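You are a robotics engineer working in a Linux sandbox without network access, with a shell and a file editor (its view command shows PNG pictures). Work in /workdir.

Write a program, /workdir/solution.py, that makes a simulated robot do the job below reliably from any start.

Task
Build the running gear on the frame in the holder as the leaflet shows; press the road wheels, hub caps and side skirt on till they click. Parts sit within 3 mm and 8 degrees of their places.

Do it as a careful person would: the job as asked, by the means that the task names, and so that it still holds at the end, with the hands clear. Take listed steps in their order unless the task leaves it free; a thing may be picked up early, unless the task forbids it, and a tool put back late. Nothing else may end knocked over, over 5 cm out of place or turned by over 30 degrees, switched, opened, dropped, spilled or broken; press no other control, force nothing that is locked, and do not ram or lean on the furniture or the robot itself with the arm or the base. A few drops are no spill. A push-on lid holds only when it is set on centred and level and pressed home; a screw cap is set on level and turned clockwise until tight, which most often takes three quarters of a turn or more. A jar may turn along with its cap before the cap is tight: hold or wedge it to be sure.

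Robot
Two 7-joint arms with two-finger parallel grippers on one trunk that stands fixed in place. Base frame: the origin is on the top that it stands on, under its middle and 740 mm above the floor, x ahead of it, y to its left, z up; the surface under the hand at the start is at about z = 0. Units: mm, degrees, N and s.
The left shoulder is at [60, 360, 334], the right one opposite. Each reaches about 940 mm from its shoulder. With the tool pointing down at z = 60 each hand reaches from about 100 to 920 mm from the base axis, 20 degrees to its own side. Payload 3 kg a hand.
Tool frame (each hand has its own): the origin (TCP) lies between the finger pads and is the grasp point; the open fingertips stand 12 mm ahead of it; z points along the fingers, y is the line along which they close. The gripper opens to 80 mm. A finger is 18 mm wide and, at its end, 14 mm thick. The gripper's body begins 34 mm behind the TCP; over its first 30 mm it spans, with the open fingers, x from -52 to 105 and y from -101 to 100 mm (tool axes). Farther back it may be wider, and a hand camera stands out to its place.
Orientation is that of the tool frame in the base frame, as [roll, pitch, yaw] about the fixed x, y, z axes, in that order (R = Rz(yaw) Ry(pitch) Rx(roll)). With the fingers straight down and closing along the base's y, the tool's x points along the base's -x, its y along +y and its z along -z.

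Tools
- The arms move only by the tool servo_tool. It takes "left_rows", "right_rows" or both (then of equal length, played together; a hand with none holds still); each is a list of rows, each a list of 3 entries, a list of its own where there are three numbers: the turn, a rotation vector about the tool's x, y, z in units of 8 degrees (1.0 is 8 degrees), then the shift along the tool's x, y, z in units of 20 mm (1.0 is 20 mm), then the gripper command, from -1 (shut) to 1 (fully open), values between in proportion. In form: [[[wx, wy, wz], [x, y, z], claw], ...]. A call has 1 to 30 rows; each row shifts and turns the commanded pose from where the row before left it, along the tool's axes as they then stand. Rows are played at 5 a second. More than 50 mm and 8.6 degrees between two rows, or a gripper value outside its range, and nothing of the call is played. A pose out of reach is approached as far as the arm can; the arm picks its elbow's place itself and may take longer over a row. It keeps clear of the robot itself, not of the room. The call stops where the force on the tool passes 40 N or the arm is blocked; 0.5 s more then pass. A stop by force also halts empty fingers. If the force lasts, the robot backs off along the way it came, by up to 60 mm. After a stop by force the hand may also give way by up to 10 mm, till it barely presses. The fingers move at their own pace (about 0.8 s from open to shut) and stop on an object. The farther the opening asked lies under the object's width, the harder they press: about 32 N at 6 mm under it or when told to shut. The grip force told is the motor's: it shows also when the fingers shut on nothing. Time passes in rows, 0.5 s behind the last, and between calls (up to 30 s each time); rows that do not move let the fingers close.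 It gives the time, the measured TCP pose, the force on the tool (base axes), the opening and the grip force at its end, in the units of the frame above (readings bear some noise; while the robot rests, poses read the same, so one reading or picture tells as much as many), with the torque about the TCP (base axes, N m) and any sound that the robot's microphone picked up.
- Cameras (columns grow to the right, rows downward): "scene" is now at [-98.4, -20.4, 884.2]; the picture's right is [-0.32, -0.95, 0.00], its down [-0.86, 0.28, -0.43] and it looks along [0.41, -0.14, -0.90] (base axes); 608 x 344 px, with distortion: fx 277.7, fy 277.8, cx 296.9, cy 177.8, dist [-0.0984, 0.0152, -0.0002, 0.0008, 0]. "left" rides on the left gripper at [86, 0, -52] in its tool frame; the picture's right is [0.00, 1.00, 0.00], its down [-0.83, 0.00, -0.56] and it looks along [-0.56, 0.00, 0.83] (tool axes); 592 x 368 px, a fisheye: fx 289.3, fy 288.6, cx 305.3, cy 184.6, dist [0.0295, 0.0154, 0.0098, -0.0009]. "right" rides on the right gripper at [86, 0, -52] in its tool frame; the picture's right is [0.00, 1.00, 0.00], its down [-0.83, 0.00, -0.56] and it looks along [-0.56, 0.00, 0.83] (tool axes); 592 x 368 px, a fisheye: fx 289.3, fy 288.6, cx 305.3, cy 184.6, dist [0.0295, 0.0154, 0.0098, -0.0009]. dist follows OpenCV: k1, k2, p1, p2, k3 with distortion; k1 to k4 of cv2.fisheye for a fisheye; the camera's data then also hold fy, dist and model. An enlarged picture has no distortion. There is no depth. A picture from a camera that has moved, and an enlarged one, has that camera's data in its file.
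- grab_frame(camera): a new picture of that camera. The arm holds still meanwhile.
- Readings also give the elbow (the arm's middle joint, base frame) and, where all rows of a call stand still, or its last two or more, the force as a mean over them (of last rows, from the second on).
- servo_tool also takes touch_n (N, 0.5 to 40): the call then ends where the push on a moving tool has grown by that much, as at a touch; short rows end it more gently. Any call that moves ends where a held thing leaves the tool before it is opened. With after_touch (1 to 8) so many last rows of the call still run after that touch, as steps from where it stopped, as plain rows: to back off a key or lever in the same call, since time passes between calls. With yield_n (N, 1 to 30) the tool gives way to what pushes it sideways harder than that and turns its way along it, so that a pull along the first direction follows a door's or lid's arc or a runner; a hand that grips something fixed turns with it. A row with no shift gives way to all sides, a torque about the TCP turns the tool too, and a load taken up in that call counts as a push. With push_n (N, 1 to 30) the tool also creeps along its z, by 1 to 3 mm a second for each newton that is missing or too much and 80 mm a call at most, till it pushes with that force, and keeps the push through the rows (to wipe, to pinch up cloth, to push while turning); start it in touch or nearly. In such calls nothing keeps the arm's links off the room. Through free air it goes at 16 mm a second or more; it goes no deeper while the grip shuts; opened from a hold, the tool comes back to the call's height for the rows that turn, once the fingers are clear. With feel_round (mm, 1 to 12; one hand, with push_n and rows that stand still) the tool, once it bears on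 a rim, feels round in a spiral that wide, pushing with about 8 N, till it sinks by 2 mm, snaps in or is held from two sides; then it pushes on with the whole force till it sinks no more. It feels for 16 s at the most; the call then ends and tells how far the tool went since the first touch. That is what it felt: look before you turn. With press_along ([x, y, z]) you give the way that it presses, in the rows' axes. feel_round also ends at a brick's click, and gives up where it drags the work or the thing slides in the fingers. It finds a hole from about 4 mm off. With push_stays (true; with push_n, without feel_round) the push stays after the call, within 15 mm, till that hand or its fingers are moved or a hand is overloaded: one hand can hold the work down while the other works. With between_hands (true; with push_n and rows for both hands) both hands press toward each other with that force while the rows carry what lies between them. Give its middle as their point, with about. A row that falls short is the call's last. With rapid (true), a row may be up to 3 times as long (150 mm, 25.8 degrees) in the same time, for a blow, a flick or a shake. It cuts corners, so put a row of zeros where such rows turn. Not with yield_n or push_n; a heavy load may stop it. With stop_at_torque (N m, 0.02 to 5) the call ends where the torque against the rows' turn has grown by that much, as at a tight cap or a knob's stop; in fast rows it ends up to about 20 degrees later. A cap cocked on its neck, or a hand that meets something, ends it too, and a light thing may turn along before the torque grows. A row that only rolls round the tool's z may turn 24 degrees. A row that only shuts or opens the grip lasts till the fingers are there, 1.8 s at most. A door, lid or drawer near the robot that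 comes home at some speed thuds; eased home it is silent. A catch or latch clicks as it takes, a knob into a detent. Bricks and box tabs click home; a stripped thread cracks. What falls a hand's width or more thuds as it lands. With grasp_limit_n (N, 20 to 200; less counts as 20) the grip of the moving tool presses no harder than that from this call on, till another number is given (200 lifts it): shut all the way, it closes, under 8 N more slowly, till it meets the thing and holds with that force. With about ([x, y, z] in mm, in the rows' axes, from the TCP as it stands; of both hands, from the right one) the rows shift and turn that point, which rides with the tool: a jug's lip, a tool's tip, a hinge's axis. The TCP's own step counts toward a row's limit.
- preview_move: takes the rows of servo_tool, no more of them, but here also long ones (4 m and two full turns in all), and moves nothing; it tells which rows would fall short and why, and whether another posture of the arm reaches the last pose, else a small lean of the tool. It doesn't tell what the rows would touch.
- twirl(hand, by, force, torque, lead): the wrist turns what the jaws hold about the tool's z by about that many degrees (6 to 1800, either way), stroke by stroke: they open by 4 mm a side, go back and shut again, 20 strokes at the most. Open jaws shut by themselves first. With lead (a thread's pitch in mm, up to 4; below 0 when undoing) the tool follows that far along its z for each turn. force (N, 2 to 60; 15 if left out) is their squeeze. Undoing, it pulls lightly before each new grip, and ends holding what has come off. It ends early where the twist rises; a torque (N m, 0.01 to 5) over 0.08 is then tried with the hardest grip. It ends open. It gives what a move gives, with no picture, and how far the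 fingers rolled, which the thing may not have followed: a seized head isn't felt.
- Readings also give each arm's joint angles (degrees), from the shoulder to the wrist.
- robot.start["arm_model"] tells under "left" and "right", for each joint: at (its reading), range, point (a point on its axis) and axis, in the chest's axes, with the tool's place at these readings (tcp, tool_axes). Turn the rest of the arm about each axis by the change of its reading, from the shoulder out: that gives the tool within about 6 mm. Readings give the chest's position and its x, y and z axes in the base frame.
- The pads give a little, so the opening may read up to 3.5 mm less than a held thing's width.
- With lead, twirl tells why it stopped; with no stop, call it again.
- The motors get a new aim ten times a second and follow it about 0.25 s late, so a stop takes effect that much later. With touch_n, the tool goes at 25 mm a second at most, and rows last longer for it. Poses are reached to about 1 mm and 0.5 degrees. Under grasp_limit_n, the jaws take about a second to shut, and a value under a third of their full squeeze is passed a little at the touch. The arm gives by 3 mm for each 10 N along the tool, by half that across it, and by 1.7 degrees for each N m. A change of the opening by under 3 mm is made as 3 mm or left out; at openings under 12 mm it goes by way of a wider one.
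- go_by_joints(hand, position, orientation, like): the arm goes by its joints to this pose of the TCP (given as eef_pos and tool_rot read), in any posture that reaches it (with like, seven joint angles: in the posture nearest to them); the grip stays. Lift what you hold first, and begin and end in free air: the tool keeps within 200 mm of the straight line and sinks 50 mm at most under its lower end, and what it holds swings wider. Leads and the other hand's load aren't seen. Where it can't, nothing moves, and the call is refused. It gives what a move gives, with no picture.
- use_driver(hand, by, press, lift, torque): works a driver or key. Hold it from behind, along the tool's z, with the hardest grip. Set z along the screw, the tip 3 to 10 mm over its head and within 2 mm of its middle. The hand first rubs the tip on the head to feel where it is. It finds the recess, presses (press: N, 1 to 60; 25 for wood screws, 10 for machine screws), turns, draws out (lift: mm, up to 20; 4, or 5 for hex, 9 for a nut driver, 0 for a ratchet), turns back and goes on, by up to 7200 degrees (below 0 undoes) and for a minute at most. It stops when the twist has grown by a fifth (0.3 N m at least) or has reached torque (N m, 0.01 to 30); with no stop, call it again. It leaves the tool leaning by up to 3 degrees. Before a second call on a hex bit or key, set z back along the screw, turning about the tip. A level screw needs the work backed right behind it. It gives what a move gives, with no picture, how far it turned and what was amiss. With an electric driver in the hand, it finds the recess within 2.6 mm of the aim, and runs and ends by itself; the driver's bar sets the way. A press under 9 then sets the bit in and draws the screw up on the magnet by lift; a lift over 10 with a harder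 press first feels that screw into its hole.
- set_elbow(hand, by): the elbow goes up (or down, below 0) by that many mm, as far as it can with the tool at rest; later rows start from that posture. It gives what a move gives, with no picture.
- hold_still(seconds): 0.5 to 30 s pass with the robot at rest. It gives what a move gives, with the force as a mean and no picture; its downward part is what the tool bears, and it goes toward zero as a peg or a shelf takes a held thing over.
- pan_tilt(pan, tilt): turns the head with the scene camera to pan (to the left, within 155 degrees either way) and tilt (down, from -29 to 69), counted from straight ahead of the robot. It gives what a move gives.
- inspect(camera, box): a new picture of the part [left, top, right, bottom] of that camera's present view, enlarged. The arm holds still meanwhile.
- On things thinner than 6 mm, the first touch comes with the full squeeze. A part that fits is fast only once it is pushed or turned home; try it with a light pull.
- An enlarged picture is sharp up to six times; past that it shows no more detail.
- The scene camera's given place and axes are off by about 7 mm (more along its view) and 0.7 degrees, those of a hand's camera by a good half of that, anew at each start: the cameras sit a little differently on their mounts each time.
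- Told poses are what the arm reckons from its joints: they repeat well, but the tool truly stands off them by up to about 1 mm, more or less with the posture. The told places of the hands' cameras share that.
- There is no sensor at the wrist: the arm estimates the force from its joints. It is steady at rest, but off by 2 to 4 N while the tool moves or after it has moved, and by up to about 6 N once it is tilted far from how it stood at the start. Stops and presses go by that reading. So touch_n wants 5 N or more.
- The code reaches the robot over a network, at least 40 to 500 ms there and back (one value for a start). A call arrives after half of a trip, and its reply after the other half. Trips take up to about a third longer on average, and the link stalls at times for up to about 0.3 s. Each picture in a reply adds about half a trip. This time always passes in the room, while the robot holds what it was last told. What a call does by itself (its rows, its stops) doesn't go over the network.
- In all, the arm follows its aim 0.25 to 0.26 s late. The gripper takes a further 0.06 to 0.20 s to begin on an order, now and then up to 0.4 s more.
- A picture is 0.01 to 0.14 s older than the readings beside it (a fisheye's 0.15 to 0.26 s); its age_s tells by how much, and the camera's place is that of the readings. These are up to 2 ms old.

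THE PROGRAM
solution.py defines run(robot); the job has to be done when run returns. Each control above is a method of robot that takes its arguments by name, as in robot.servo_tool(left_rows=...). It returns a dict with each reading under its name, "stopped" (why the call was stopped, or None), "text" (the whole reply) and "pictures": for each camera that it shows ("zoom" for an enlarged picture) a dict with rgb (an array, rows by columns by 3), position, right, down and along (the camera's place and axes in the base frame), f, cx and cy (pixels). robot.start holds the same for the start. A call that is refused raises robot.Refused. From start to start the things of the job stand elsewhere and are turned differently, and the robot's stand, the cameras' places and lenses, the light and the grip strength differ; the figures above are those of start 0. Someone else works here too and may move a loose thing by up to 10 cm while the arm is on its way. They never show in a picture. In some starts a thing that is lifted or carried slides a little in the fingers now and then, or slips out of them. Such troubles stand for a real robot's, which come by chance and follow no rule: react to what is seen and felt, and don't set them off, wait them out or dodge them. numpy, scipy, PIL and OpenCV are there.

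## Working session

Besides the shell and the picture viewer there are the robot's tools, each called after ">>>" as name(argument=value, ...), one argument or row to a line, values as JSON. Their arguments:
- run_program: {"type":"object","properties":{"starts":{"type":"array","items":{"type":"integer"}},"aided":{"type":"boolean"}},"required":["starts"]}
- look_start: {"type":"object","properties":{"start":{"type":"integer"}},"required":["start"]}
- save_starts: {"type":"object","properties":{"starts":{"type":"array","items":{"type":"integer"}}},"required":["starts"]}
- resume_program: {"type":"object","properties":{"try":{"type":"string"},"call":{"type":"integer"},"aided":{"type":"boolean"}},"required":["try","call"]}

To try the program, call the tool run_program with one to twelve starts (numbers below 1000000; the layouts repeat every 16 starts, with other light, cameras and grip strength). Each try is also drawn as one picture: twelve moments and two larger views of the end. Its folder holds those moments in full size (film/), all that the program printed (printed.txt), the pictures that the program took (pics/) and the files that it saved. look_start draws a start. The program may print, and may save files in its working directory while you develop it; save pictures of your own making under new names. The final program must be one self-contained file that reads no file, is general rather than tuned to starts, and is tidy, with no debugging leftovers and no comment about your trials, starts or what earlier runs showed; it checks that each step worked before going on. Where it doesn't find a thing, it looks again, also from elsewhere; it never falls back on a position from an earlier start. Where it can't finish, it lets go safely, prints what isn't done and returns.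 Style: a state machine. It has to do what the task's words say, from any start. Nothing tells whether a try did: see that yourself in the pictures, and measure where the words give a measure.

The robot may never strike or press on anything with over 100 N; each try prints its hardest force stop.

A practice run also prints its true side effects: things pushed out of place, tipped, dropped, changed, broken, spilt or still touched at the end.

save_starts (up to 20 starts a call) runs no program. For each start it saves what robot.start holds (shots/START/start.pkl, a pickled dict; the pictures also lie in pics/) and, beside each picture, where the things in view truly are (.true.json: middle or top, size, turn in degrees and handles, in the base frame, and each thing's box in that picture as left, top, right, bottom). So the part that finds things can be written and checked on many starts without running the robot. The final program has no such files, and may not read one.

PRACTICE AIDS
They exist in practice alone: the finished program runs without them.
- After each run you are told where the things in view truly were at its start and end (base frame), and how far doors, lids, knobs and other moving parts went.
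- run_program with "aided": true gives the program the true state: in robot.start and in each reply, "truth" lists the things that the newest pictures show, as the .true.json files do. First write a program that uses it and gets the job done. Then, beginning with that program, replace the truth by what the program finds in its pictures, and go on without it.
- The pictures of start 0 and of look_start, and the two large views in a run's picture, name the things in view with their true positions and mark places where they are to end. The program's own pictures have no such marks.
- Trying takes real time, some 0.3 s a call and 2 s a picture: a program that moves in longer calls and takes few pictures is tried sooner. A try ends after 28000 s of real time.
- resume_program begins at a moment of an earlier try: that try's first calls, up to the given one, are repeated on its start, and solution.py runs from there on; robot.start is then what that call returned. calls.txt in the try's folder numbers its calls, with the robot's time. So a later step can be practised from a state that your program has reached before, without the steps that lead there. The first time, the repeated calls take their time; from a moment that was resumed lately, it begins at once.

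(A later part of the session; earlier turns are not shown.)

```bash
cd /workdir; ls; ls dev runs; cat dev/lib0.py; cat dev/e6.py
```

```text
dev
pics
runs
shots
solution.py
start0
dev:
ba.pkl
ba.py
e1.py
e2.py
e3.py
e4.py
e5.py
e6.py
lib0.py
meas.py
mont.py
poses5.pkl
tri.py

runs:
002_start1
003_start4
004_start4
005_start4
006_start4
007_start4
008_start5
009_start1
009_start17
import numpy as np, cv2, pickle, time
from scipy.spatial.transform import Rotation as Rot
from PIL import Image

def rpy(r): return Rot.from_euler('xyz', r, degrees=True).as_matrix()
def Rz(a): return Rot.from_euler('z', a, degrees=True).as_matrix()
def Ry(a): return Rot.from_euler('y', a, degrees=True).as_matrix()
def Rx(a): return Rot.from_euler('x', a, degrees=True).as_matrix()
DOWN = np.diag([-1., 1., -1.])
def down(yaw=0, pitch=0): return Rz(yaw) @ Ry(pitch) @ DOWN

class Bot:
    def __init__(s, robot):
        s.r = robot; s.last = robot.start; s.claw = {'left': 1., 'right': 1.}; s.n = 0
        s.cmd = {h: s.pose(h) for h in ('left', 'right')}
    def pose(s, h):
        return np.array(s.last[h + '_eef_pos'], float), rpy(s.last[h + '_tool_rot'])
    def rows(s, p0, R0, p1, R1, claw, step=40., turn=8., n=None):
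        rv = Rot.from_matrix(R0.T @ R1).as_rotvec(degrees=True)
        d = np.asarray(p1, float) - p0
        if n is None:
            n = max(1, int(np.ceil(np.linalg.norm(d) / step)), int(np.ceil(np.linalg.norm(rv) / turn)))
        out = []; R = R0
        for i in range(n):
            out.append([(rv / n / 8).tolist(), (R.T @ d / n / 20).tolist(), claw])
            R = R @ Rot.from_rotvec(rv / n, degrees=True).as_matrix()
        return out
    def servo(s, **k):
        s.last = s.r.servo_tool(**k); return s.last
    def move(s, h, p, R=None, claw=None, step=40., turn=8., still=0, **k):
        p0, R0 = s.cmd[h]
        if R is None: R = R0
        if claw is not None: s.claw[h] = claw
        rows = s.rows(p0, R0, p, R, s.claw[h], step, turn) + [[[0,0,0],[0,0,0],s.claw[h]]] * still
        for i in range(0, len(rows), 30):
            s.servo(**{h + '_rows': rows[i:i + 30]}, **k)
            if s.last['stopped']: break
        q, Q = s.pose(h)
        s.cmd[h] = (np.array(p, float), R)
        if s.last['stopped'] or np.linalg.norm(q - p) > 6 or k.get('push_n'): s.cmd[h] = (q, Q)
        extra = [l for l in s.last['text'].split('\n') if not l.startswith(('left_', 'right_', 'time', 'chest', 'head', 'right joints', 'left joints'))]
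        if extra: print('   TEXT', extra)
        print('move', h, np.round(p, 1), '->', q, 'rot err', np.round(Rot.from_matrix(R.T @ Q).as_rotvec(degrees=True), 2), 'F', s.last[h + '_force'], 'gap', s.last[h + '_finger_gap'], 'stopped', s.last['stopped'], 't', s.last['time'])
        return s.last
    def save(s, name, rep, cam):
        pic = rep['pictures'][cam]
        Image.fromarray(pic['rgb']).save(name + '.png')
        pickle.dump({k: v for k, v in rep.items()}, open(name + '.pkl', 'wb'))
        return pic
    def grab(s, cam, name):
        return s.save(name, s.r.grab_frame(camera=cam), cam)
    def zoom(s, cam, box, name):
        return s.save(name, s.r.inspect(camera=cam, box=[int(b) for b in box]), 'zoom')

def project(pic, P):
    P = np.atleast_2d(np.asarray(P, float)) - pic['position']
    x, y, z = P @ pic['right'], P @ pic['down'], P @ pic['along']
    fy = pic.get('fy', pic['f']); m = pic.get('model')
    if m == 'fisheye':
        r = np.hypot(x, y) + 1e-12; t = np.arctan2(r, z); k = pic['dist']
        td = t * (1 + k[0]*t**2 + k[1]*t**4 + k[2]*t**6 + k[3]*t**8)
        u, v = x / r * td, y / r * td
    else:
        u, v = x / z, y / z
        if m == 'radial':
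            k1, k2, p1, p2, k3 = pic['dist']; r2 = u*u + v*v
            g = 1 + k1*r2 + k2*r2**2 + k3*r2**3
            u, v = u*g + 2*p1*u*v + p2*(r2 + 2*u*u), v*g + p1*(r2 + 2*v*v) + 2*p2*u*v
    return np.stack([pic['cx'] + pic['f'] * u, pic['cy'] + fy * v], -1)

def zoom_at(b, cam, pic, P, hw, hh, name):
    u, v = project(pic, P)[0]
    H, W = pic['rgb'].shape[:2]
    u = np.clip(u, hw, W - hw); v = np.clip(v, hh, H - hh)
    return b.zoom(cam, [u - hw, v - hh, u + hw, v + hh], name)

def rays(pic, uv):
    uv = np.atleast_2d(np.asarray(uv, float))
    x = (uv[:, 0] - pic['cx']) / pic['f']; y = (uv[:, 1] - pic['cy']) / pic.get('fy', pic['f'])
    m = pic.get('model')
    if m == 'fisheye':
        td = np.hypot(x, y) + 1e-12; t = td.copy(); k = pic['dist']
        for _ in range(12): t = td / (1 + k[0]*t**2 + k[1]*t**4 + k[2]*t**6 + k[3]*t**8)
        d = np.stack([x / td * np.sin(t), y / td * np.sin(t), np.cos(t)], -1)
    else:
        if m == 'radial':
            x, y = cv2.undistortPoints(np.stack([x, y], -1)[:, None], np.eye(3), np.asarray(pic['dist']))[:, 0].T
        d = np.stack([x, y, np.ones_like(x)], -1)
    return d @ np.stack([pic['right'], pic['down'], pic['along']])
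def on_plane(pic, uv, z):
    d = rays(pic, uv); return pic['position'] + d * ((z - pic['position'][2]) / d[:, 2])[:, None]
def ortho(pic, x0, x1, y0, y1, z, s):
    X, Y = np.meshgrid(np.arange(x1, x0, -s), np.arange(y1, y0, -s), indexing='ij')
    uv = project(pic, np.stack([X, Y, X * 0 + z], -1).reshape(-1, 3)).reshape(*X.shape, 2).astype(np.float32)
    return cv2.remap(pic['rgb'], uv[..., 0], uv[..., 1], cv2.INTER_CUBIC)
class Arm:
    def __init__(s, b, h):
        s.b, s.h = b, h; s.p, s.R = b.pose(h); s.yaw = 0.; s.lean = 0.; s.claw = 1.
    def go(s, *pts, step=45., turn=8., gap=None, tag='', **k):
        if gap is not None: s.claw = gap / 40 - 1
        rows = []; p, R, yaw, lean = s.p, s.R, s.yaw, s.lean
        for t in pts:
            q = np.array(t[:3], float); y1 = t[3] if len(t) > 3 else yaw; l1 = t[4] if len(t) > 4 else lean
            n = int(max(1, np.ceil(np.linalg.norm(q - p) / step), np.ceil(np.hypot(y1 - yaw, l1 - lean) / turn)))
            d = (q - p) / n
            for i in range(1, n + 1):
                R1 = down(yaw + (y1 - yaw) * i / n, lean + (l1 - lean) * i / n)
                rows.append([(Rot.from_matrix(R.T @ R1).as_rotvec(degrees=True) / 8).tolist(), (R.T @ d / 20).tolist(), s.claw]); R = R1
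            p, yaw, lean = q, y1, l1
        for i in range(0, len(rows), 30):
            r = s.b.servo(**{s.h + '_rows': rows[i:i + 30]}, **k)
            if r['stopped']: break
        s.p, s.R, s.yaw, s.lean = p, R, yaw, lean
        q, Q = s.b.pose(s.h)
        print(tag, s.h[0], np.round(p, 1), yaw, '->', np.round(q - p, 1), np.round(Rot.from_matrix(R.T @ Q).as_rotvec(degrees=True), 1), 'F', r[s.h + '_force'], 'M', r[s.h + '_moment'], 'gap', r[s.h + '_finger_gap'], 't', r['time'], 'q', np.round(r[s.h + '_joint angles']).astype(int), [l[:150] for l in r['text'].split('\n') if not l.startswith(('left_', 'right_', 'left joints', 'right joints', 'time', 'chest', 'head p', 'stops so'))])
        if r['stopped'] and 'limit' in r['stopped']: s.p, s.R = q, Q
        elif r['stopped']: s.p[2] = q[2]
        elif not k and abs(q[2] - p[2]) > 1.5: s.p[2] = q[2]
        return r
    def up(s, z, **k): return s.go((s.p[0], s.p[1], z), **k)
    def push(s, n, rows=8):
        r = s.b.servo(**{s.h + '_rows': [[[0,0,0],[0,0,0],s.claw]] * rows}, push_n=n)
        print('PUSH', n, r[s.h + '_eef_pos'], r[s.h + '_tool_rot'], r[s.h + '_force'], r['time'], r.get('heard'), r['stopped'])
        s.p[2] = r[s.h + '_eef_pos'][2] - n * .33
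        return r
def truth(robot, name):
    t = [t for t in robot.grab_frame(camera='scene')['truth'] if name in t['name']]
    print('TRUTH', [(x['name'], x['centre'], x['yaw'], x['tilt']) for x in t]); return t
def run(robot):
    b = Bot(robot); L, R = Arm(b, 'left'), Arm(b, 'right')
    R.go((400, -360, 300)); L.go((400, 360, 300))
    def part(A, P, tgt, ztop, yaw, push, name):
        A.go((*P, 80, yaw), (*P, 50), gap=48); A.up(20, step=15); A.up(20, gap=0)
        A.go((*P, 80), (*tgt, 80, yaw), (*tgt, ztop + 19))
        b.grab(A.h, name + '_hov'); b.zoom(A.h, [225, 208, 385, 368], name + '_hovz')
        A.up(29, step=2, touch_n=10)
        if push: A.push(push)
        b.zoom(A.h, [225, 208, 385, 368], name + '_seatz')
        A.up(A.p[2] + (push * .33), gap=39); A.up(80)
    part(R, (417, -294), (369, -110), 26, 90, 25, 'w6')
    part(R, (464, -362), (381, -149), 37, 90, 0, 'sp')
    R.go((400, -360, 300))
    part(L, (388, 259), (369, 90), 26, -90, 25, 'w1')
    part(L, (423, 333), (381, 129), 37, -90, 0, 'id')
    # hand profile
    L.go((400, 200, 150, -90, -56)); R.go((380, -150, 150, 90))
    pic = b.grab('left', 'prof'); b.zoom('left', [190, 40, 420, 270], 'profz')
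    R.go((400, -360, 300)); L.go((400, 200, 200, -90, 0))
    # track, half turn
    t = truth(robot, 'track')[0]; c = np.array(t['centre'][:2]); yaw = t['yaw'] - 360
    L.go((300, 60, 160, 0), gap=70); b.grab('left', 'tr_look')
    L.go((*(c + [20, 0]), 150, -135), (*c, 100, yaw)); b.grab('left', 'tr_pre')
    L.up(50); L.up(16, step=10); L.up(16, gap=0); b.grab('left', 'tr_held0')
    L.up(80); L.go((330, 0, 80), (330, 0, 80, -90), (374, -10, 80)); L.up(62)
    b.grab('left', 'tr_hov'); b.zoom('left', [121, 0, 489, 368], 'tr_hovz')
    pic = b.grab('scene', 'tr_scene'); zoom_at(b, 'scene', pic, [380, -10, 30], 70, 70, 'tr_scenez')
    truth(robot, 'track')
    for dx, dy, dyaw in [(0, 0, 0), (1.5, 0, 0), (0, 1.5, 0), (0, -1.5, 0), (0, 0, .6), (0, 0, 0)]:
        L.go((374 + dx, -10 + dy, 50, -90 + dyaw), step=10); L.up(27, step=1.5, touch_n=7, tag=f'PROBE {dx} {dy} {dyaw}')
        if (dx, dy, dyaw) != (0, 0, 0) or L.n == 0: L.up(50, step=10)
        L.n += 1
    L.up(L.p[2], gap=62); L.up(120); b.grab('left', 'tr_after'); truth(robot, 'track')
    # skirt: slide by its top, then grip
    t = truth(robot, 'skirt')[0]; c = np.array(t['centre'][:2]); yaw = t['yaw'] - 90
    L.go((470, c[1], 130, 0), gap=80); b.grab('left', 'sk_look')
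    L.go((*c, 60, yaw)); L.up(30); L.up(18, step=1.5, touch_n=6)
    z = b.pose('left')[0][2]
    L.go((466, c[1], z - 2.5, 0), step=4, turn=1); L.up(60); L.go((440, c[1], 130, 0)); b.grab('left', 'sk_look2')
    t = truth(robot, 'skirt')[0]; c = np.array(t['centre'][:2]); yaw = t['yaw'] - 360
    if abs(c[0] - 466) > 5: return
    L.go((400, c[1], 130, yaw), gap=40); L.go((*c, 130), (*c, 50)); b.grab('left', 'sk_pre'); L.up(15.5, step=3, touch_n=7); L.up(15.5, gap=0)
    b.grab('left', 'sk_held0'); b.grab('scene', 'sk_scene')
    L.up(80); L.go((400, -10, 80), (400, -10, 80, -90)); L.up(62)
    b.grab('left', 'sk_hov'); b.zoom('left', [121, 0, 489, 368], 'sk_hovz')
    t = truth(robot, 'skirt')[0]
    L.up(44, step=1, touch_n=7); L.push(15); L.push(28); b.grab('left', 'sk_seat')
    L.up(L.p[2] + 9, gap=42); L.up(130); b.grab('left', 'sk_after'); truth(robot, 'skirt')
Arm.n = 0
```

```bash
cd /workdir; cat runs/009_start17/printed.txt; ls runs/009_start17 runs/009_start1; cat dev/mont.py
```

```text
 r [ 400. -360.  300.] 0.0 -> [-0.4  0.3  0.1] [-0.2 -0.1  0.1] F [-1.7, 0.0, 0.7] M [0.05, -0.3, 0.31] gap 80.0 t 2.2 q [ 10 -36 -10 158  -7  59   6] []
 l [400. 360. 300.] 0.0 -> [-1.4  0.   0. ] [-0.2 -0.1 -0. ] F [-2.5, 1.8, 0.0] M [-0.11, -0.22, 0.21] gap 80.0 t 3.8 q [ -7 -36   7 158   4  58  -4] []
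 r [ 417. -294.   50.] 90 -> [0.  0.4 0.7] [-0.  -0.1 -0. ] F [-2.3, 1.3, -0.1] M [-0.15, -0.18, 0.09] gap 48.0 t 7.4 q [ 31  12 -15 160  22   8 -96] []
 r [ 417. -294.   20.] 90 -> [0.4 0.3 0.4] [-0.1 -0.   0.1] F [-1.8, 0.6, 0.5] M [-0.02, -0.32, 0.26] gap 48.0 t 8.5 q [  23   19   -5  158   29    4 -101] []
 r [ 417. -294.   20.] 90 -> [-0.1  0.4  0.3] [-0.1 -0.   0.1] F [-1.6, 0.4, -0.1] M [-0.05, -0.3, 0.25] gap 31.2 t 9.9 q [  23   19   -5  158   29    4 -101] []
 r [ 369. -110.   45.] 90 -> [-0.1  1.   0.3] [-0.  -0.   0.1] F [-1.8, -1.0, 1.1] M [0.17, -0.18, 0.08] gap 31.2 t 12.4 q [ 54  16 -11 154  17  10 -63] []
 r [ 369. -110.   29.] 90 -> [0.6 0.2 2.1] [-0.  -0.   0.1] F [-1.3, -1.4, 1.2] M [0.2, -0.06, 0.43] gap 31.2 t 16.4 q [ 51  19  -8 154  18   8 -65] ["stopped in row 8 (right hand): the force on the tool changed by as much as was asked; the commanded pose now lies on the row's line, as far along as t"]
PUSH 25 [369.6, -109.5, 29.5] [-180.0, 0.1, -90.2] [-5.2, -5.9, 25.2] 18.7 snap None
 r [ 369.  -110.    29.5] 90 -> [-0.1  0.5  0.8] [ 0.  -0.1  0.2] F [-0.1, 0.6, 0.3] M [-0.15, -0.22, 0.23] gap 39.2 t 20.9 q [ 51  19  -8 154  18   8 -64] []
 r [ 369. -110.   80.] 90 -> [-0.1  0.2  0.9] [ 0.1 -0.1  0.2] F [-0.1, -1.5, 1.5] M [0.26, -0.09, 0.13] gap 39.2 t 22.0 q [ 57   8 -16 156   9  16 -57] []
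 r [ 464. -362.   50.] 90 -> [-0.6 -0.5  0.5] [-0.  -0.   0.1] F [0.6, -1.3, 0.0] M [0.08, -0.11, 0.17] gap 48.2 t 24.4 q [  24   16  -19  153   25   13 -109] []
 r [ 464. -362.   20.] 90 -> [-0.3  0.2  0.4] [0.1 0.  0.1] F [-0.1, -1.8, 0.1] M [0.28, -0.08, 0.5] gap 48.2 t 25.5 q [  18   22  -12  151   31    8 -113] []
 r [ 464. -362.   20.] 90 -> [-0.4  0.2  0.5] [0.1 0.  0.1] F [-0.1, -1.7, 0.1] M [0.26, -0.08, 0.51] gap 0.0 t 27.1 q [  18   22  -12  151   31    8 -113] []
 r [ 381. -149.   56.] 90 -> [0.1 0.1 0.6] [-0.  -0.   0.1] F [-2.2, -0.3, 1.9] M [0.1, -0.36, 0.39] gap 0.0 t 29.7 q [ 53  12 -15 157  17  11 -69] []
 r [ 381. -149.   29.] 90 -> [ 0.6  0.4 21.5] [0.1 0.  0.1] F [-0.7, -1.0, 2.5] M [0.23, 0.0, 0.32] gap 0.0 t 32.9 q [ 51  14 -14 157  19  10 -70] ["stopped in row 6 (right hand): the force on the tool changed by as much as was asked; the commanded pose now lies on the row's line, as far along as t"]
 r [ 381.  -149.    50.5] 90 -> [ 0.6  0.4 -0.1] [0.1 0.  0.1] F [-1.0, -0.8, 2.2] M [0.2, 0.01, 0.29] gap 39.0 t 35.0 q [ 51  14 -14 157  19  10 -70] []
 r [ 381. -149.   80.] 90 -> [-0.6  0.4 -0.3] [ 0.1 -0.  -0. ] F [-0.5, -0.7, 1.9] M [-0.03, -0.17, 0.17] gap 39.0 t 35.9 q [ 56   7 -20 158  10  15 -64] []
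 r [ 400. -360.  300.] 90 -> [-0.5  0.1 -1.3] [ 0.1 -0.2  0.1] F [-1.9, -0.1, 0.3] M [-0.04, -0.15, 0.17] gap 39.0 t 38.3 q [ 32 -41 -31 157 -22  62 -71] []
 l [388. 259.  50.] -90 -> [-1.2  0.3  0.7] [0.1 0.1 0.1] F [-0.2, 0.3, 0.4] M [0.02, 0.12, 0.15] gap 48.0 t 41.7 q [ 16  10   1 165  -2   6 -71] []
 l [388. 259.  20.] -90 -> [-1.2  0.3  0.9] [0.1 0.1 0.1] F [-0.9, 0.7, 0.1] M [-0.06, -0.01, 0.15] gap 48.0 t 42.9 q [ 17  17   0 163  -3   0 -71] []
 l [388. 259.  20.] -90 -> [-1.4  0.5  0.8] [ 0.1  0.1 -0. ] F [-0.9, 0.7, -0.1] M [-0.05, -0.01, 0.15] gap 31.1 t 44.8 q [ 17  17   0 163  -3   0 -71] []
 l [369.  90.  45.] -90 -> [-2.   0.7  1.1] [0.1 0.1 0.1] F [-1.2, 2.3, 0.7] M [-0.24, -0.14, 0.04] gap 31.1 t 47.0 q [ 31  16   8 153 -11  11 -40] []
 l [369.  90.  29.] -90 -> [-0.7  0.7  2.6] [ 0.1  0.1 -0. ] F [-2.5, 1.2, 1.8] M [-0.06, -0.19, 0.18] gap 31.1 t 51.1 q [ 32  19   6 152 -13   9 -39] ["stopped in row 8 (left hand): the force on the tool changed by as much as was asked; the commanded pose now lies on the row's line, as far along as th"]
PUSH 25 [368.3, 90.5, 30.2] [-180.0, 0.0, 89.9] [-7.7, 6.3, 24.6] 53.5 snap None
 l [369.   90.   30.2] -90 -> [-0.7  0.5 -0.1] [0.  0.  0.1] F [-1.5, 1.4, 1.4] M [-0.02, -0.24, 0.13] gap 39.1 t 55.6 q [ 32  20   6 152 -13   9 -39] []
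 l [369.  90.  80.] -90 -> [-2.1  1.  -0.2] [0.  0.  0.1] F [-1.5, 0.6, -1.1] M [-0.03, -0.13, 0.18] gap 39.1 t 56.8 q [ 28  10  12 154  -7  16 -44] []
 l [423. 333.  50.] -90 -> [-1.1  1.   0. ] [0.  0.  0.1] F [-1.8, 1.4, 1.8] M [-0.21, -0.2, 0.08] gap 48.1 t 58.9 q [  2  12   2 161  -2   7 -85] []
 l [423. 333.  20.] -90 -> [-1.   1.1  0. ] [0.  0.  0.1] F [-0.1, 1.4, 1.0] M [-0.23, 0.01, 0.21] gap 48.1 t 60.1 q [  3  18   0 159  -3   2 -84] []
 l [423. 333.  20.] -90 -> [-1.5  1.  -0.5] [0.  0.  0.1] F [-0.1, 1.4, 1.0] M [-0.24, -0.02, 0.22] gap 27.2 t 61.5 q [  3  18   0 160  -3   2 -84] []
 l [381. 129.  56.] -90 -> [-2.   0.9  0. ] [0.  0.  0.1] F [-1.0, 1.6, 1.7] M [-0.06, -0.13, 0.25] gap 27.2 t 64.0 q [ 23  13  10 156 -12  12 -46] []
 l [381. 129.  29.] -90 -> [-1.2  0.9  0. ] [0.  0.  0.1] F [-0.4, 1.7, 1.1] M [-0.23, 0.04, 0.2] gap 27.2 t 69.0 q [ 28  19   5 154 -13   7 -45] []
 l [381. 129.  29.] -90 -> [-1.4  0.9 -0.1] [0.  0.  0.1] F [-0.4, 1.7, 1.1] M [-0.24, 0.04, 0.2] gap 39.2 t 71.1 q [ 28  19   5 154 -13   7 -45] []
 l [381. 129.  80.] -90 -> [-1.6  1.4 -0.2] [0.  0.  0.1] F [-0.4, 2.6, -0.8] M [-0.15, -0.03, 0.11] gap 39.2 t 72.3 q [ 23   8  12 157  -6  15 -50] []
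 l [400. 200. 150.] -90 -> [-1.1  0.3  0.3] [-0.   0.2  0.1] F [-1.2, 1.5, 2.0] M [-0.12, -0.12, 0.17] gap 39.2 t 74.6 q [ -13   -2   19  159   81   57 -152] []
 r [ 380. -150.  150.] 90 -> [-0.7  0.4 -0.3] [-0.   0.2  0.1] F [-0.7, -0.2, 1.1] M [0.11, -0.16, 0.15] gap 39.0 t 76.7 q [ 52  -8 -20 159  -6  28 -52] []
 r [ 400. -360.  300.] 90 -> [-1.2 -0.2  0.5] [ 0.1 -0.3  0. ] F [-0.3, -0.9, 0.0] M [0.22, -0.34, 0.25] gap 39.0 t 79.9 q [ 31 -41 -31 157 -22  62 -72] []
 l [400. 200. 200.] -90 -> [-1.6  0.9  0.1] [ 0.2 -0.1 -0.1] F [-1.0, 0.8, -2.0] M [0.1, -0.1, -0.09] gap 39.2 t 82.2 q [-22 -25  51 158  30  43 -86] []
TRUTH [('moulded track', [184.0, 42.0, 9.0], 93.0, 0), ('track side frame', [380.0, -10.0, 25.0], -90.0, 0)]
 l [300.  60. 160.] 0 -> [-1.2  0.7  0.5] [-0.3 -0.1 -0.2] F [-0.8, 1.5, 0.1] M [-0.07, 0.02, 0.4] gap 70.2 t 85.8 q [-22 -39  82 155  56  49  13] []
 l [184.  42. 100.] -267.0 -> [-1.1  0.7  1.1] [-0.1  0.1  0.1] F [0.0, 0.6, 1.3] M [-0.1, 0.05, 0.19] gap 70.2 t 94.7 q [  28   -4   44  167   10   16 -205] []
 l [184.  42.  50.] -267.0 -> [-1.   1.1  1.6] [-0.   0.  -0.1] F [-0.2, 1.1, 0.5] M [0.08, -0.07, 0.15] gap 70.2 t 96.5 q [  34   12   26  163  -37    8 -172] []
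 l [184.  42.  16.] -267.0 -> [-1.4  1.5 -0.7] [-0.1  0.  -0.2] F [-1.6, 1.5, 0.6] M [-0.02, -0.32, 0.17] gap 70.2 t 98.2 q [  48   20    8  158  -54    3 -157] []
 l [184.  42.  16.] -267.0 -> [-1.4  1.4 -0.7] [-0.1  0.  -0.2] F [-1.4, 1.2, 0.7] M [0.04, -0.34, 0.18] gap 52.7 t 100.0 q [  48   20    8  158  -54    3 -157] []
 l [184.  42.  80.] -267.0 -> [-1.1  1.8 -0.7] [-0.1  0.  -0.2] F [-1.9, 1.4, 0.0] M [-0.08, -0.08, 0.15] gap 52.7 t 101.8 q [  18    4   48  166  -12   12 -190] []
 l [374. -10.  80.] -90 -> [-1.3  1.9  0.1] [-0.1 -0.2  0.1] F [-0.3, 2.0, -1.1] M [-0.09, 0.12, 0.07] gap 52.7 t 108.6 q [ 45  17   4 140  -3  22 -38] []
 l [374. -10.  62.] -90 -> [-1.3  0.7 -0.6] [ 0.  -0.2  0.1] F [-1.8, 2.0, -0.6] M [-0.12, -0.05, 0.1] gap 52.7 t 109.5 q [ 45  20   4 140  -4  20 -38] []
TRUTH [('moulded track', [373.0, -8.0, 55.0], -90.0, 0), ('track side frame', [380.0, -10.0, 25.0], -90.0, 0)]
 l [374. -10.  50.] -90 -> [-1.3  1.5 -0.5] [ 0.  -0.2  0.1] F [-2.6, 1.6, -0.2] M [-0.11, -0.08, 0.14] gap 52.7 t 113.6 q [ 45  22   4 140  -4  18 -37] []
PROBE 0 0 0 l [374. -10.  27.] -90 -> [-1.3  1.5  1.5] [0.  0.  0.1] F [-1.0, 1.1, 2.9] M [0.45, 0.13, 0.21] gap 52.8 t 117.6 q [ 46  26   3 138  -5  16 -37] []
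 l [374. -10.  50.] -90 -> [-1.1  1.7  0.3] [ 0.  -0.  -0.4] F [-0.6, 0.8, -1.2] M [0.02, 0.08, -0.04] gap 52.7 t 119.0 q [ 47  22   2 139  -3  18 -38] []
 l [375.5 -10.   50. ] -90 -> [-1.5  1.8  0.1] [ 0.  -0.  -0.4] F [-0.9, 1.1, -0.9] M [-0.01, 0.08, -0.09] gap 52.7 t 119.9 q [ 47  22   2 139  -3  18 -38] []
PROBE 1.5 0 0 l [375.5 -10.   27. ] -90 -> [-1.6  0.8  1.5] [-0.   0.  -0.2] F [-2.3, 0.8, 2.0] M [-0.42, -0.04, -0.1] gap 52.8 t 123.9 q [ 47  26   2 138  -3  16 -38] []
 l [375.5 -10.   50. ] -90 -> [-1.1  1.6  1. ] [-0.   0.  -0.4] F [-1.7, -0.3, -0.7] M [0.0, -0.23, 0.13] gap 52.7 t 125.3 q [ 46  22   3 139  -3  19 -38] []
 l [374.   -8.5  50. ] -90 -> [-0.8  0.8  0.9] [ 0.  -0.  -0.3] F [-1.4, -0.5, -0.3] M [0.04, -0.15, 0.12] gap 52.7 t 126.3 q [ 46  22   3 140  -3  18 -38] []
PROBE 0 1.5 0 l [374.   -8.5  27. ] -90 -> [-1.1  1.3  1.6] [ 0.  -0.  -0.3] F [-1.4, -0.7, 0.5] M [0.06, -0.12, 0.16] gap 52.7 t 130.2 q [ 47  26   2 139  -4  16 -38] []
 l [374.   -8.5  50. ] -90 -> [-1.4  1.5  1.4] [ 0.  -0.  -0.3] F [-2.3, 0.9, -0.3] M [0.01, -0.19, 0.0] gap 52.7 t 131.7 q [ 46  22   3 140  -3  18 -38] []
 l [374.  -11.5  50. ] -90 -> [-0.7  1.3  1.2] [ 0.  -0.  -0.3] F [-1.6, 2.1, 0.4] M [-0.08, -0.01, 0.14] gap 52.7 t 132.7 q [ 46  22   3 139  -3  19 -38] []
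PROBE 0 -1.5 0 l [374.  -11.5  27. ] -90 -> [-1.   1.3  1.7] [ 0.  -0.  -0.3] F [-0.9, 1.0, -0.4] M [0.07, 0.01, 0.09] gap 52.7 t 136.7 q [ 47  26   3 138  -4  16 -37] []
 l [374.  -11.5  50. ] -90 -> [-1.3  1.3  2.6] [ 0.  -0.  -0.3] F [-0.4, 0.1, -1.1] M [-0.01, 0.03, -0.06] gap 52.7 t 138.1 q [ 46  22   3 139  -4  19 -37] []
 l [374. -10.  50.] -89.4 -> [-1.   1.  -0.1] [-0.   0.  -0.2] F [-1.9, 0.5, -0.3] M [-0.01, -0.05, -0.02] gap 52.7 t 139.0 q [ 46  22   3 139  -4  18 -37] []
PROBE 0 0 0.6 l [374. -10.  27.] -89.4 -> [-0.8  1.5  1.7] [ 0.  -0.1 -0. ] F [-1.2, 1.5, 1.3] M [-0.34, 0.01, 0.13] gap 52.7 t 143.0 q [ 46  26   3 138  -4  16 -37] []
 l [374. -10.  50.] -89.4 -> [-1.4  1.3  0.1] [-0.   0.  -0.2] F [0.1, 0.6, -1.1] M [-0.21, -0.02, 0.11] gap 52.7 t 144.4 q [ 46  22   3 139  -4  18 -37] []
 l [374. -10.  50.] -90 -> [-1.2  1.1  0.1] [-0.   0.  -0.3] F [0.4, 0.6, -1.0] M [-0.23, 0.04, 0.1] gap 52.7 t 145.4 q [ 46  22   3 139  -4  18 -37] []
PROBE 0 0 0 l [374. -10.  27.] -90 -> [-0.9  1.2  1.5] [-0.   0.  -0.3] F [0.5, 1.8, -0.3] M [-0.24, 0.13, 0.15] gap 52.7 t 149.3 q [ 46  26   3 138  -5  16 -37] []
 l [374. -10.  27.] -90 -> [-0.8  1.2  0.8] [ 0.   0.1 -0.3] F [0.2, 1.7, 0.2] M [-0.23, -0.03, 0.21] gap 61.8 t 150.6 q [ 46  26   3 138  -5  16 -37] []
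 l [374. -10. 120.] -90 -> [-0.9  1.2  1.7] [-0.   0.  -0.3] F [-0.7, 2.2, 0.0] M [-0.1, -0.01, 0.17] gap 61.8 t 152.0 q [ 44  11   6 141  -2  28 -38] []
TRUTH [('moulded track', [374.0, -8.0, 23.0], -90.0, 0), ('track side frame', [380.0, -10.0, 25.0], -90.0, 0)]
TRUTH [('side skirt', [501.0, 15.0, 6.0], 98.0, 0)]
 l [470.  15. 130.] 0 -> [-1.1  1.7 -0.6] [-0.   0.  -0.4] F [-1.8, 1.7, 0.1] M [-0.19, -0.15, 0.15] gap 79.8 t 156.6 q [ 51  17 -11 131   6  33  36] []
 l [501.  15.  60.] 8.0 -> [-0.6  1.3 -0.8] [0.  0.2 0. ] F [-1.2, 0.7, 1.5] M [-0.16, 0.1, 0.16] gap 79.8 t 158.4 q [ 48  29 -10 124  10  28  39] []
 l [501.  15.  30.] 8.0 -> [-1.   1.9 -0.6] [-0.   0.1  0.1] F [-0.6, 2.3, 1.2] M [-0.35, -0.02, 0.2] gap 79.8 t 159.3 q [ 47  33  -8 123  11  24  38] []
 l [501.  15.  18.] 8.0 -> [-0.4  1.5  4.4] [0.  0.1 0. ] F [-0.4, 1.6, 0.3] M [-0.2, 0.01, 0.24] gap 79.7 t 161.8 q [ 47  34  -8 123  12  24  38] ["stopped in row 8 (left hand): the force on the tool changed by as much as was asked; the commanded pose now lies on the row's line, as far along as th"]
 l [466.   15.   19.9] 0 -> [0.  1.1 2.5] [-0.  -0.2 -0.3] F [1.1, 0.9, 6.2] M [0.16, -0.28, 0.06] gap 79.7 t 164.3 q [ 48  32  -6 128  10  20  34] []
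 l [466.  15.  60.] 0 -> [-1.8  1.3 -2.8] [ 0.  -0.  -0.4] F [-0.8, 2.4, 0.2] M [-0.34, -0.16, -0.11] gap 79.8 t 165.5 q [ 49  26  -8 130   8  24  35] []
 l [440.  15. 130.] 0 -> [-1.2  1.6  0. ] [-0.  -0.1 -0.4] F [1.3, 1.8, 0.2] M [-0.16, 0.09, 0.07] gap 79.8 t 166.8 q [ 52  14 -10 135   4  31  40] []
TRUTH [('side skirt', [474.0, 13.0, 6.0], 89.0, 0)]
runs/009_start1:
calls.txt
film
film.png
id_hov.pkl
id_hov.png
id_hovz.pkl
id_hovz.png
id_seatz.pkl
id_seatz.png
pics
printed.txt
prof.pkl
prof.png
profz.pkl
profz.png
sk_look.pkl
sk_look.png
sk_look2.pkl
sk_look2.png
solution.py
sp_hov.pkl
sp_hov.png
sp_hovz.pkl
sp_hovz.png
sp_seatz.pkl
sp_seatz.png
tr_after.pkl
tr_after.png
tr_held0.pkl
tr_held0.png
tr_hov.pkl
tr_hov.png
tr_hovz.pkl
tr_hovz.png
tr_look.pkl
tr_look.png
tr_pre.pkl
tr_pre.png
tr_scene.pkl
tr_scene.png
tr_scenez.pkl
tr_scenez.png
w1_hov.pkl
w1_hov.png
w1_hovz.pkl
w1_hovz.png
w1_seatz.pkl
w1_seatz.png
w6_hov.pkl
w6_hov.png
w6_hovz.pkl
w6_hovz.png
w6_seatz.pkl
w6_seatz.png

runs/009_start17:
calls.txt
film
film.png
id_hov.pkl
id_hov.png
id_hovz.pkl
id_hovz.png
id_seatz.pkl
id_seatz.png
pics
printed.txt
prof.pkl
prof.png
profz.pkl
profz.png
sk_look.pkl
sk_look.png
sk_look2.pkl
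sk_look2.png
solution.py
sp_hov.pkl
sp_hov.png
sp_hovz.pkl
sp_hovz.png
sp_seatz.pkl
sp_seatz.png
tr_after.pkl
tr_after.png
tr_held0.pkl
tr_held0.png
tr_hov.pkl
tr_hov.png
tr_hovz.pkl
tr_hovz.png
tr_look.pkl
tr_look.png
tr_pre.pkl
tr_pre.png
tr_scene.pkl
tr_scene.png
tr_scenez.pkl
tr_scenez.png
w1_hov.pkl
w1_hov.png
w1_hovz.pkl
w1_hovz.png
w1_seatz.pkl
w1_seatz.png
w6_hov.pkl
w6_hov.png
w6_hovz.pkl
w6_hovz.png
w6_seatz.pkl
w6_seatz.png
import sys
from PIL import Image
# usage: mont.py out cols [r] files...
out=sys.argv[1]; cols=int(sys.argv[2]); fs=sys.argv[3:]
rot=False
if fs[0]=='r': rot=True; fs=fs[1:]
ims=[Image.open(f).convert('RGB') for f in fs]
if rot: ims=[i.rotate(180) for i in ims]
w=max(i.width for i in ims)
rows=[ims[i:i+cols] for i in range(0,len(ims),cols)]
hs=[max(i.height for i in r) for r in rows]
W=Image.new('RGB',(w*cols,sum(hs)))
y=0
for r,h in zip(rows,hs):
    for c,i in enumerate(r): W.paste(i,(c*w,y))
    y+=h
W.save('/workdir/pics/'+out+'.png')
```

```bash
cd /workdir; R=runs/009_start1; python dev/mont.py a 3 r $R/w6_hovz.png $R/sp_hovz.png $R/id_hovz.png $R/w6_seatz.png $R/sp_seatz.png $R/id_seatz.png; python dev/mont.py b 3 r $R/tr_look.png $R/tr_pre.png $R/tr_held0.png $R/tr_hov.png $R/tr_after.png $R/sk_look.png; python dev/mont.py c 3 $R/profz.png $R/tr_hovz.png $R/tr_scenez.png
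```

```text
(no output)
```

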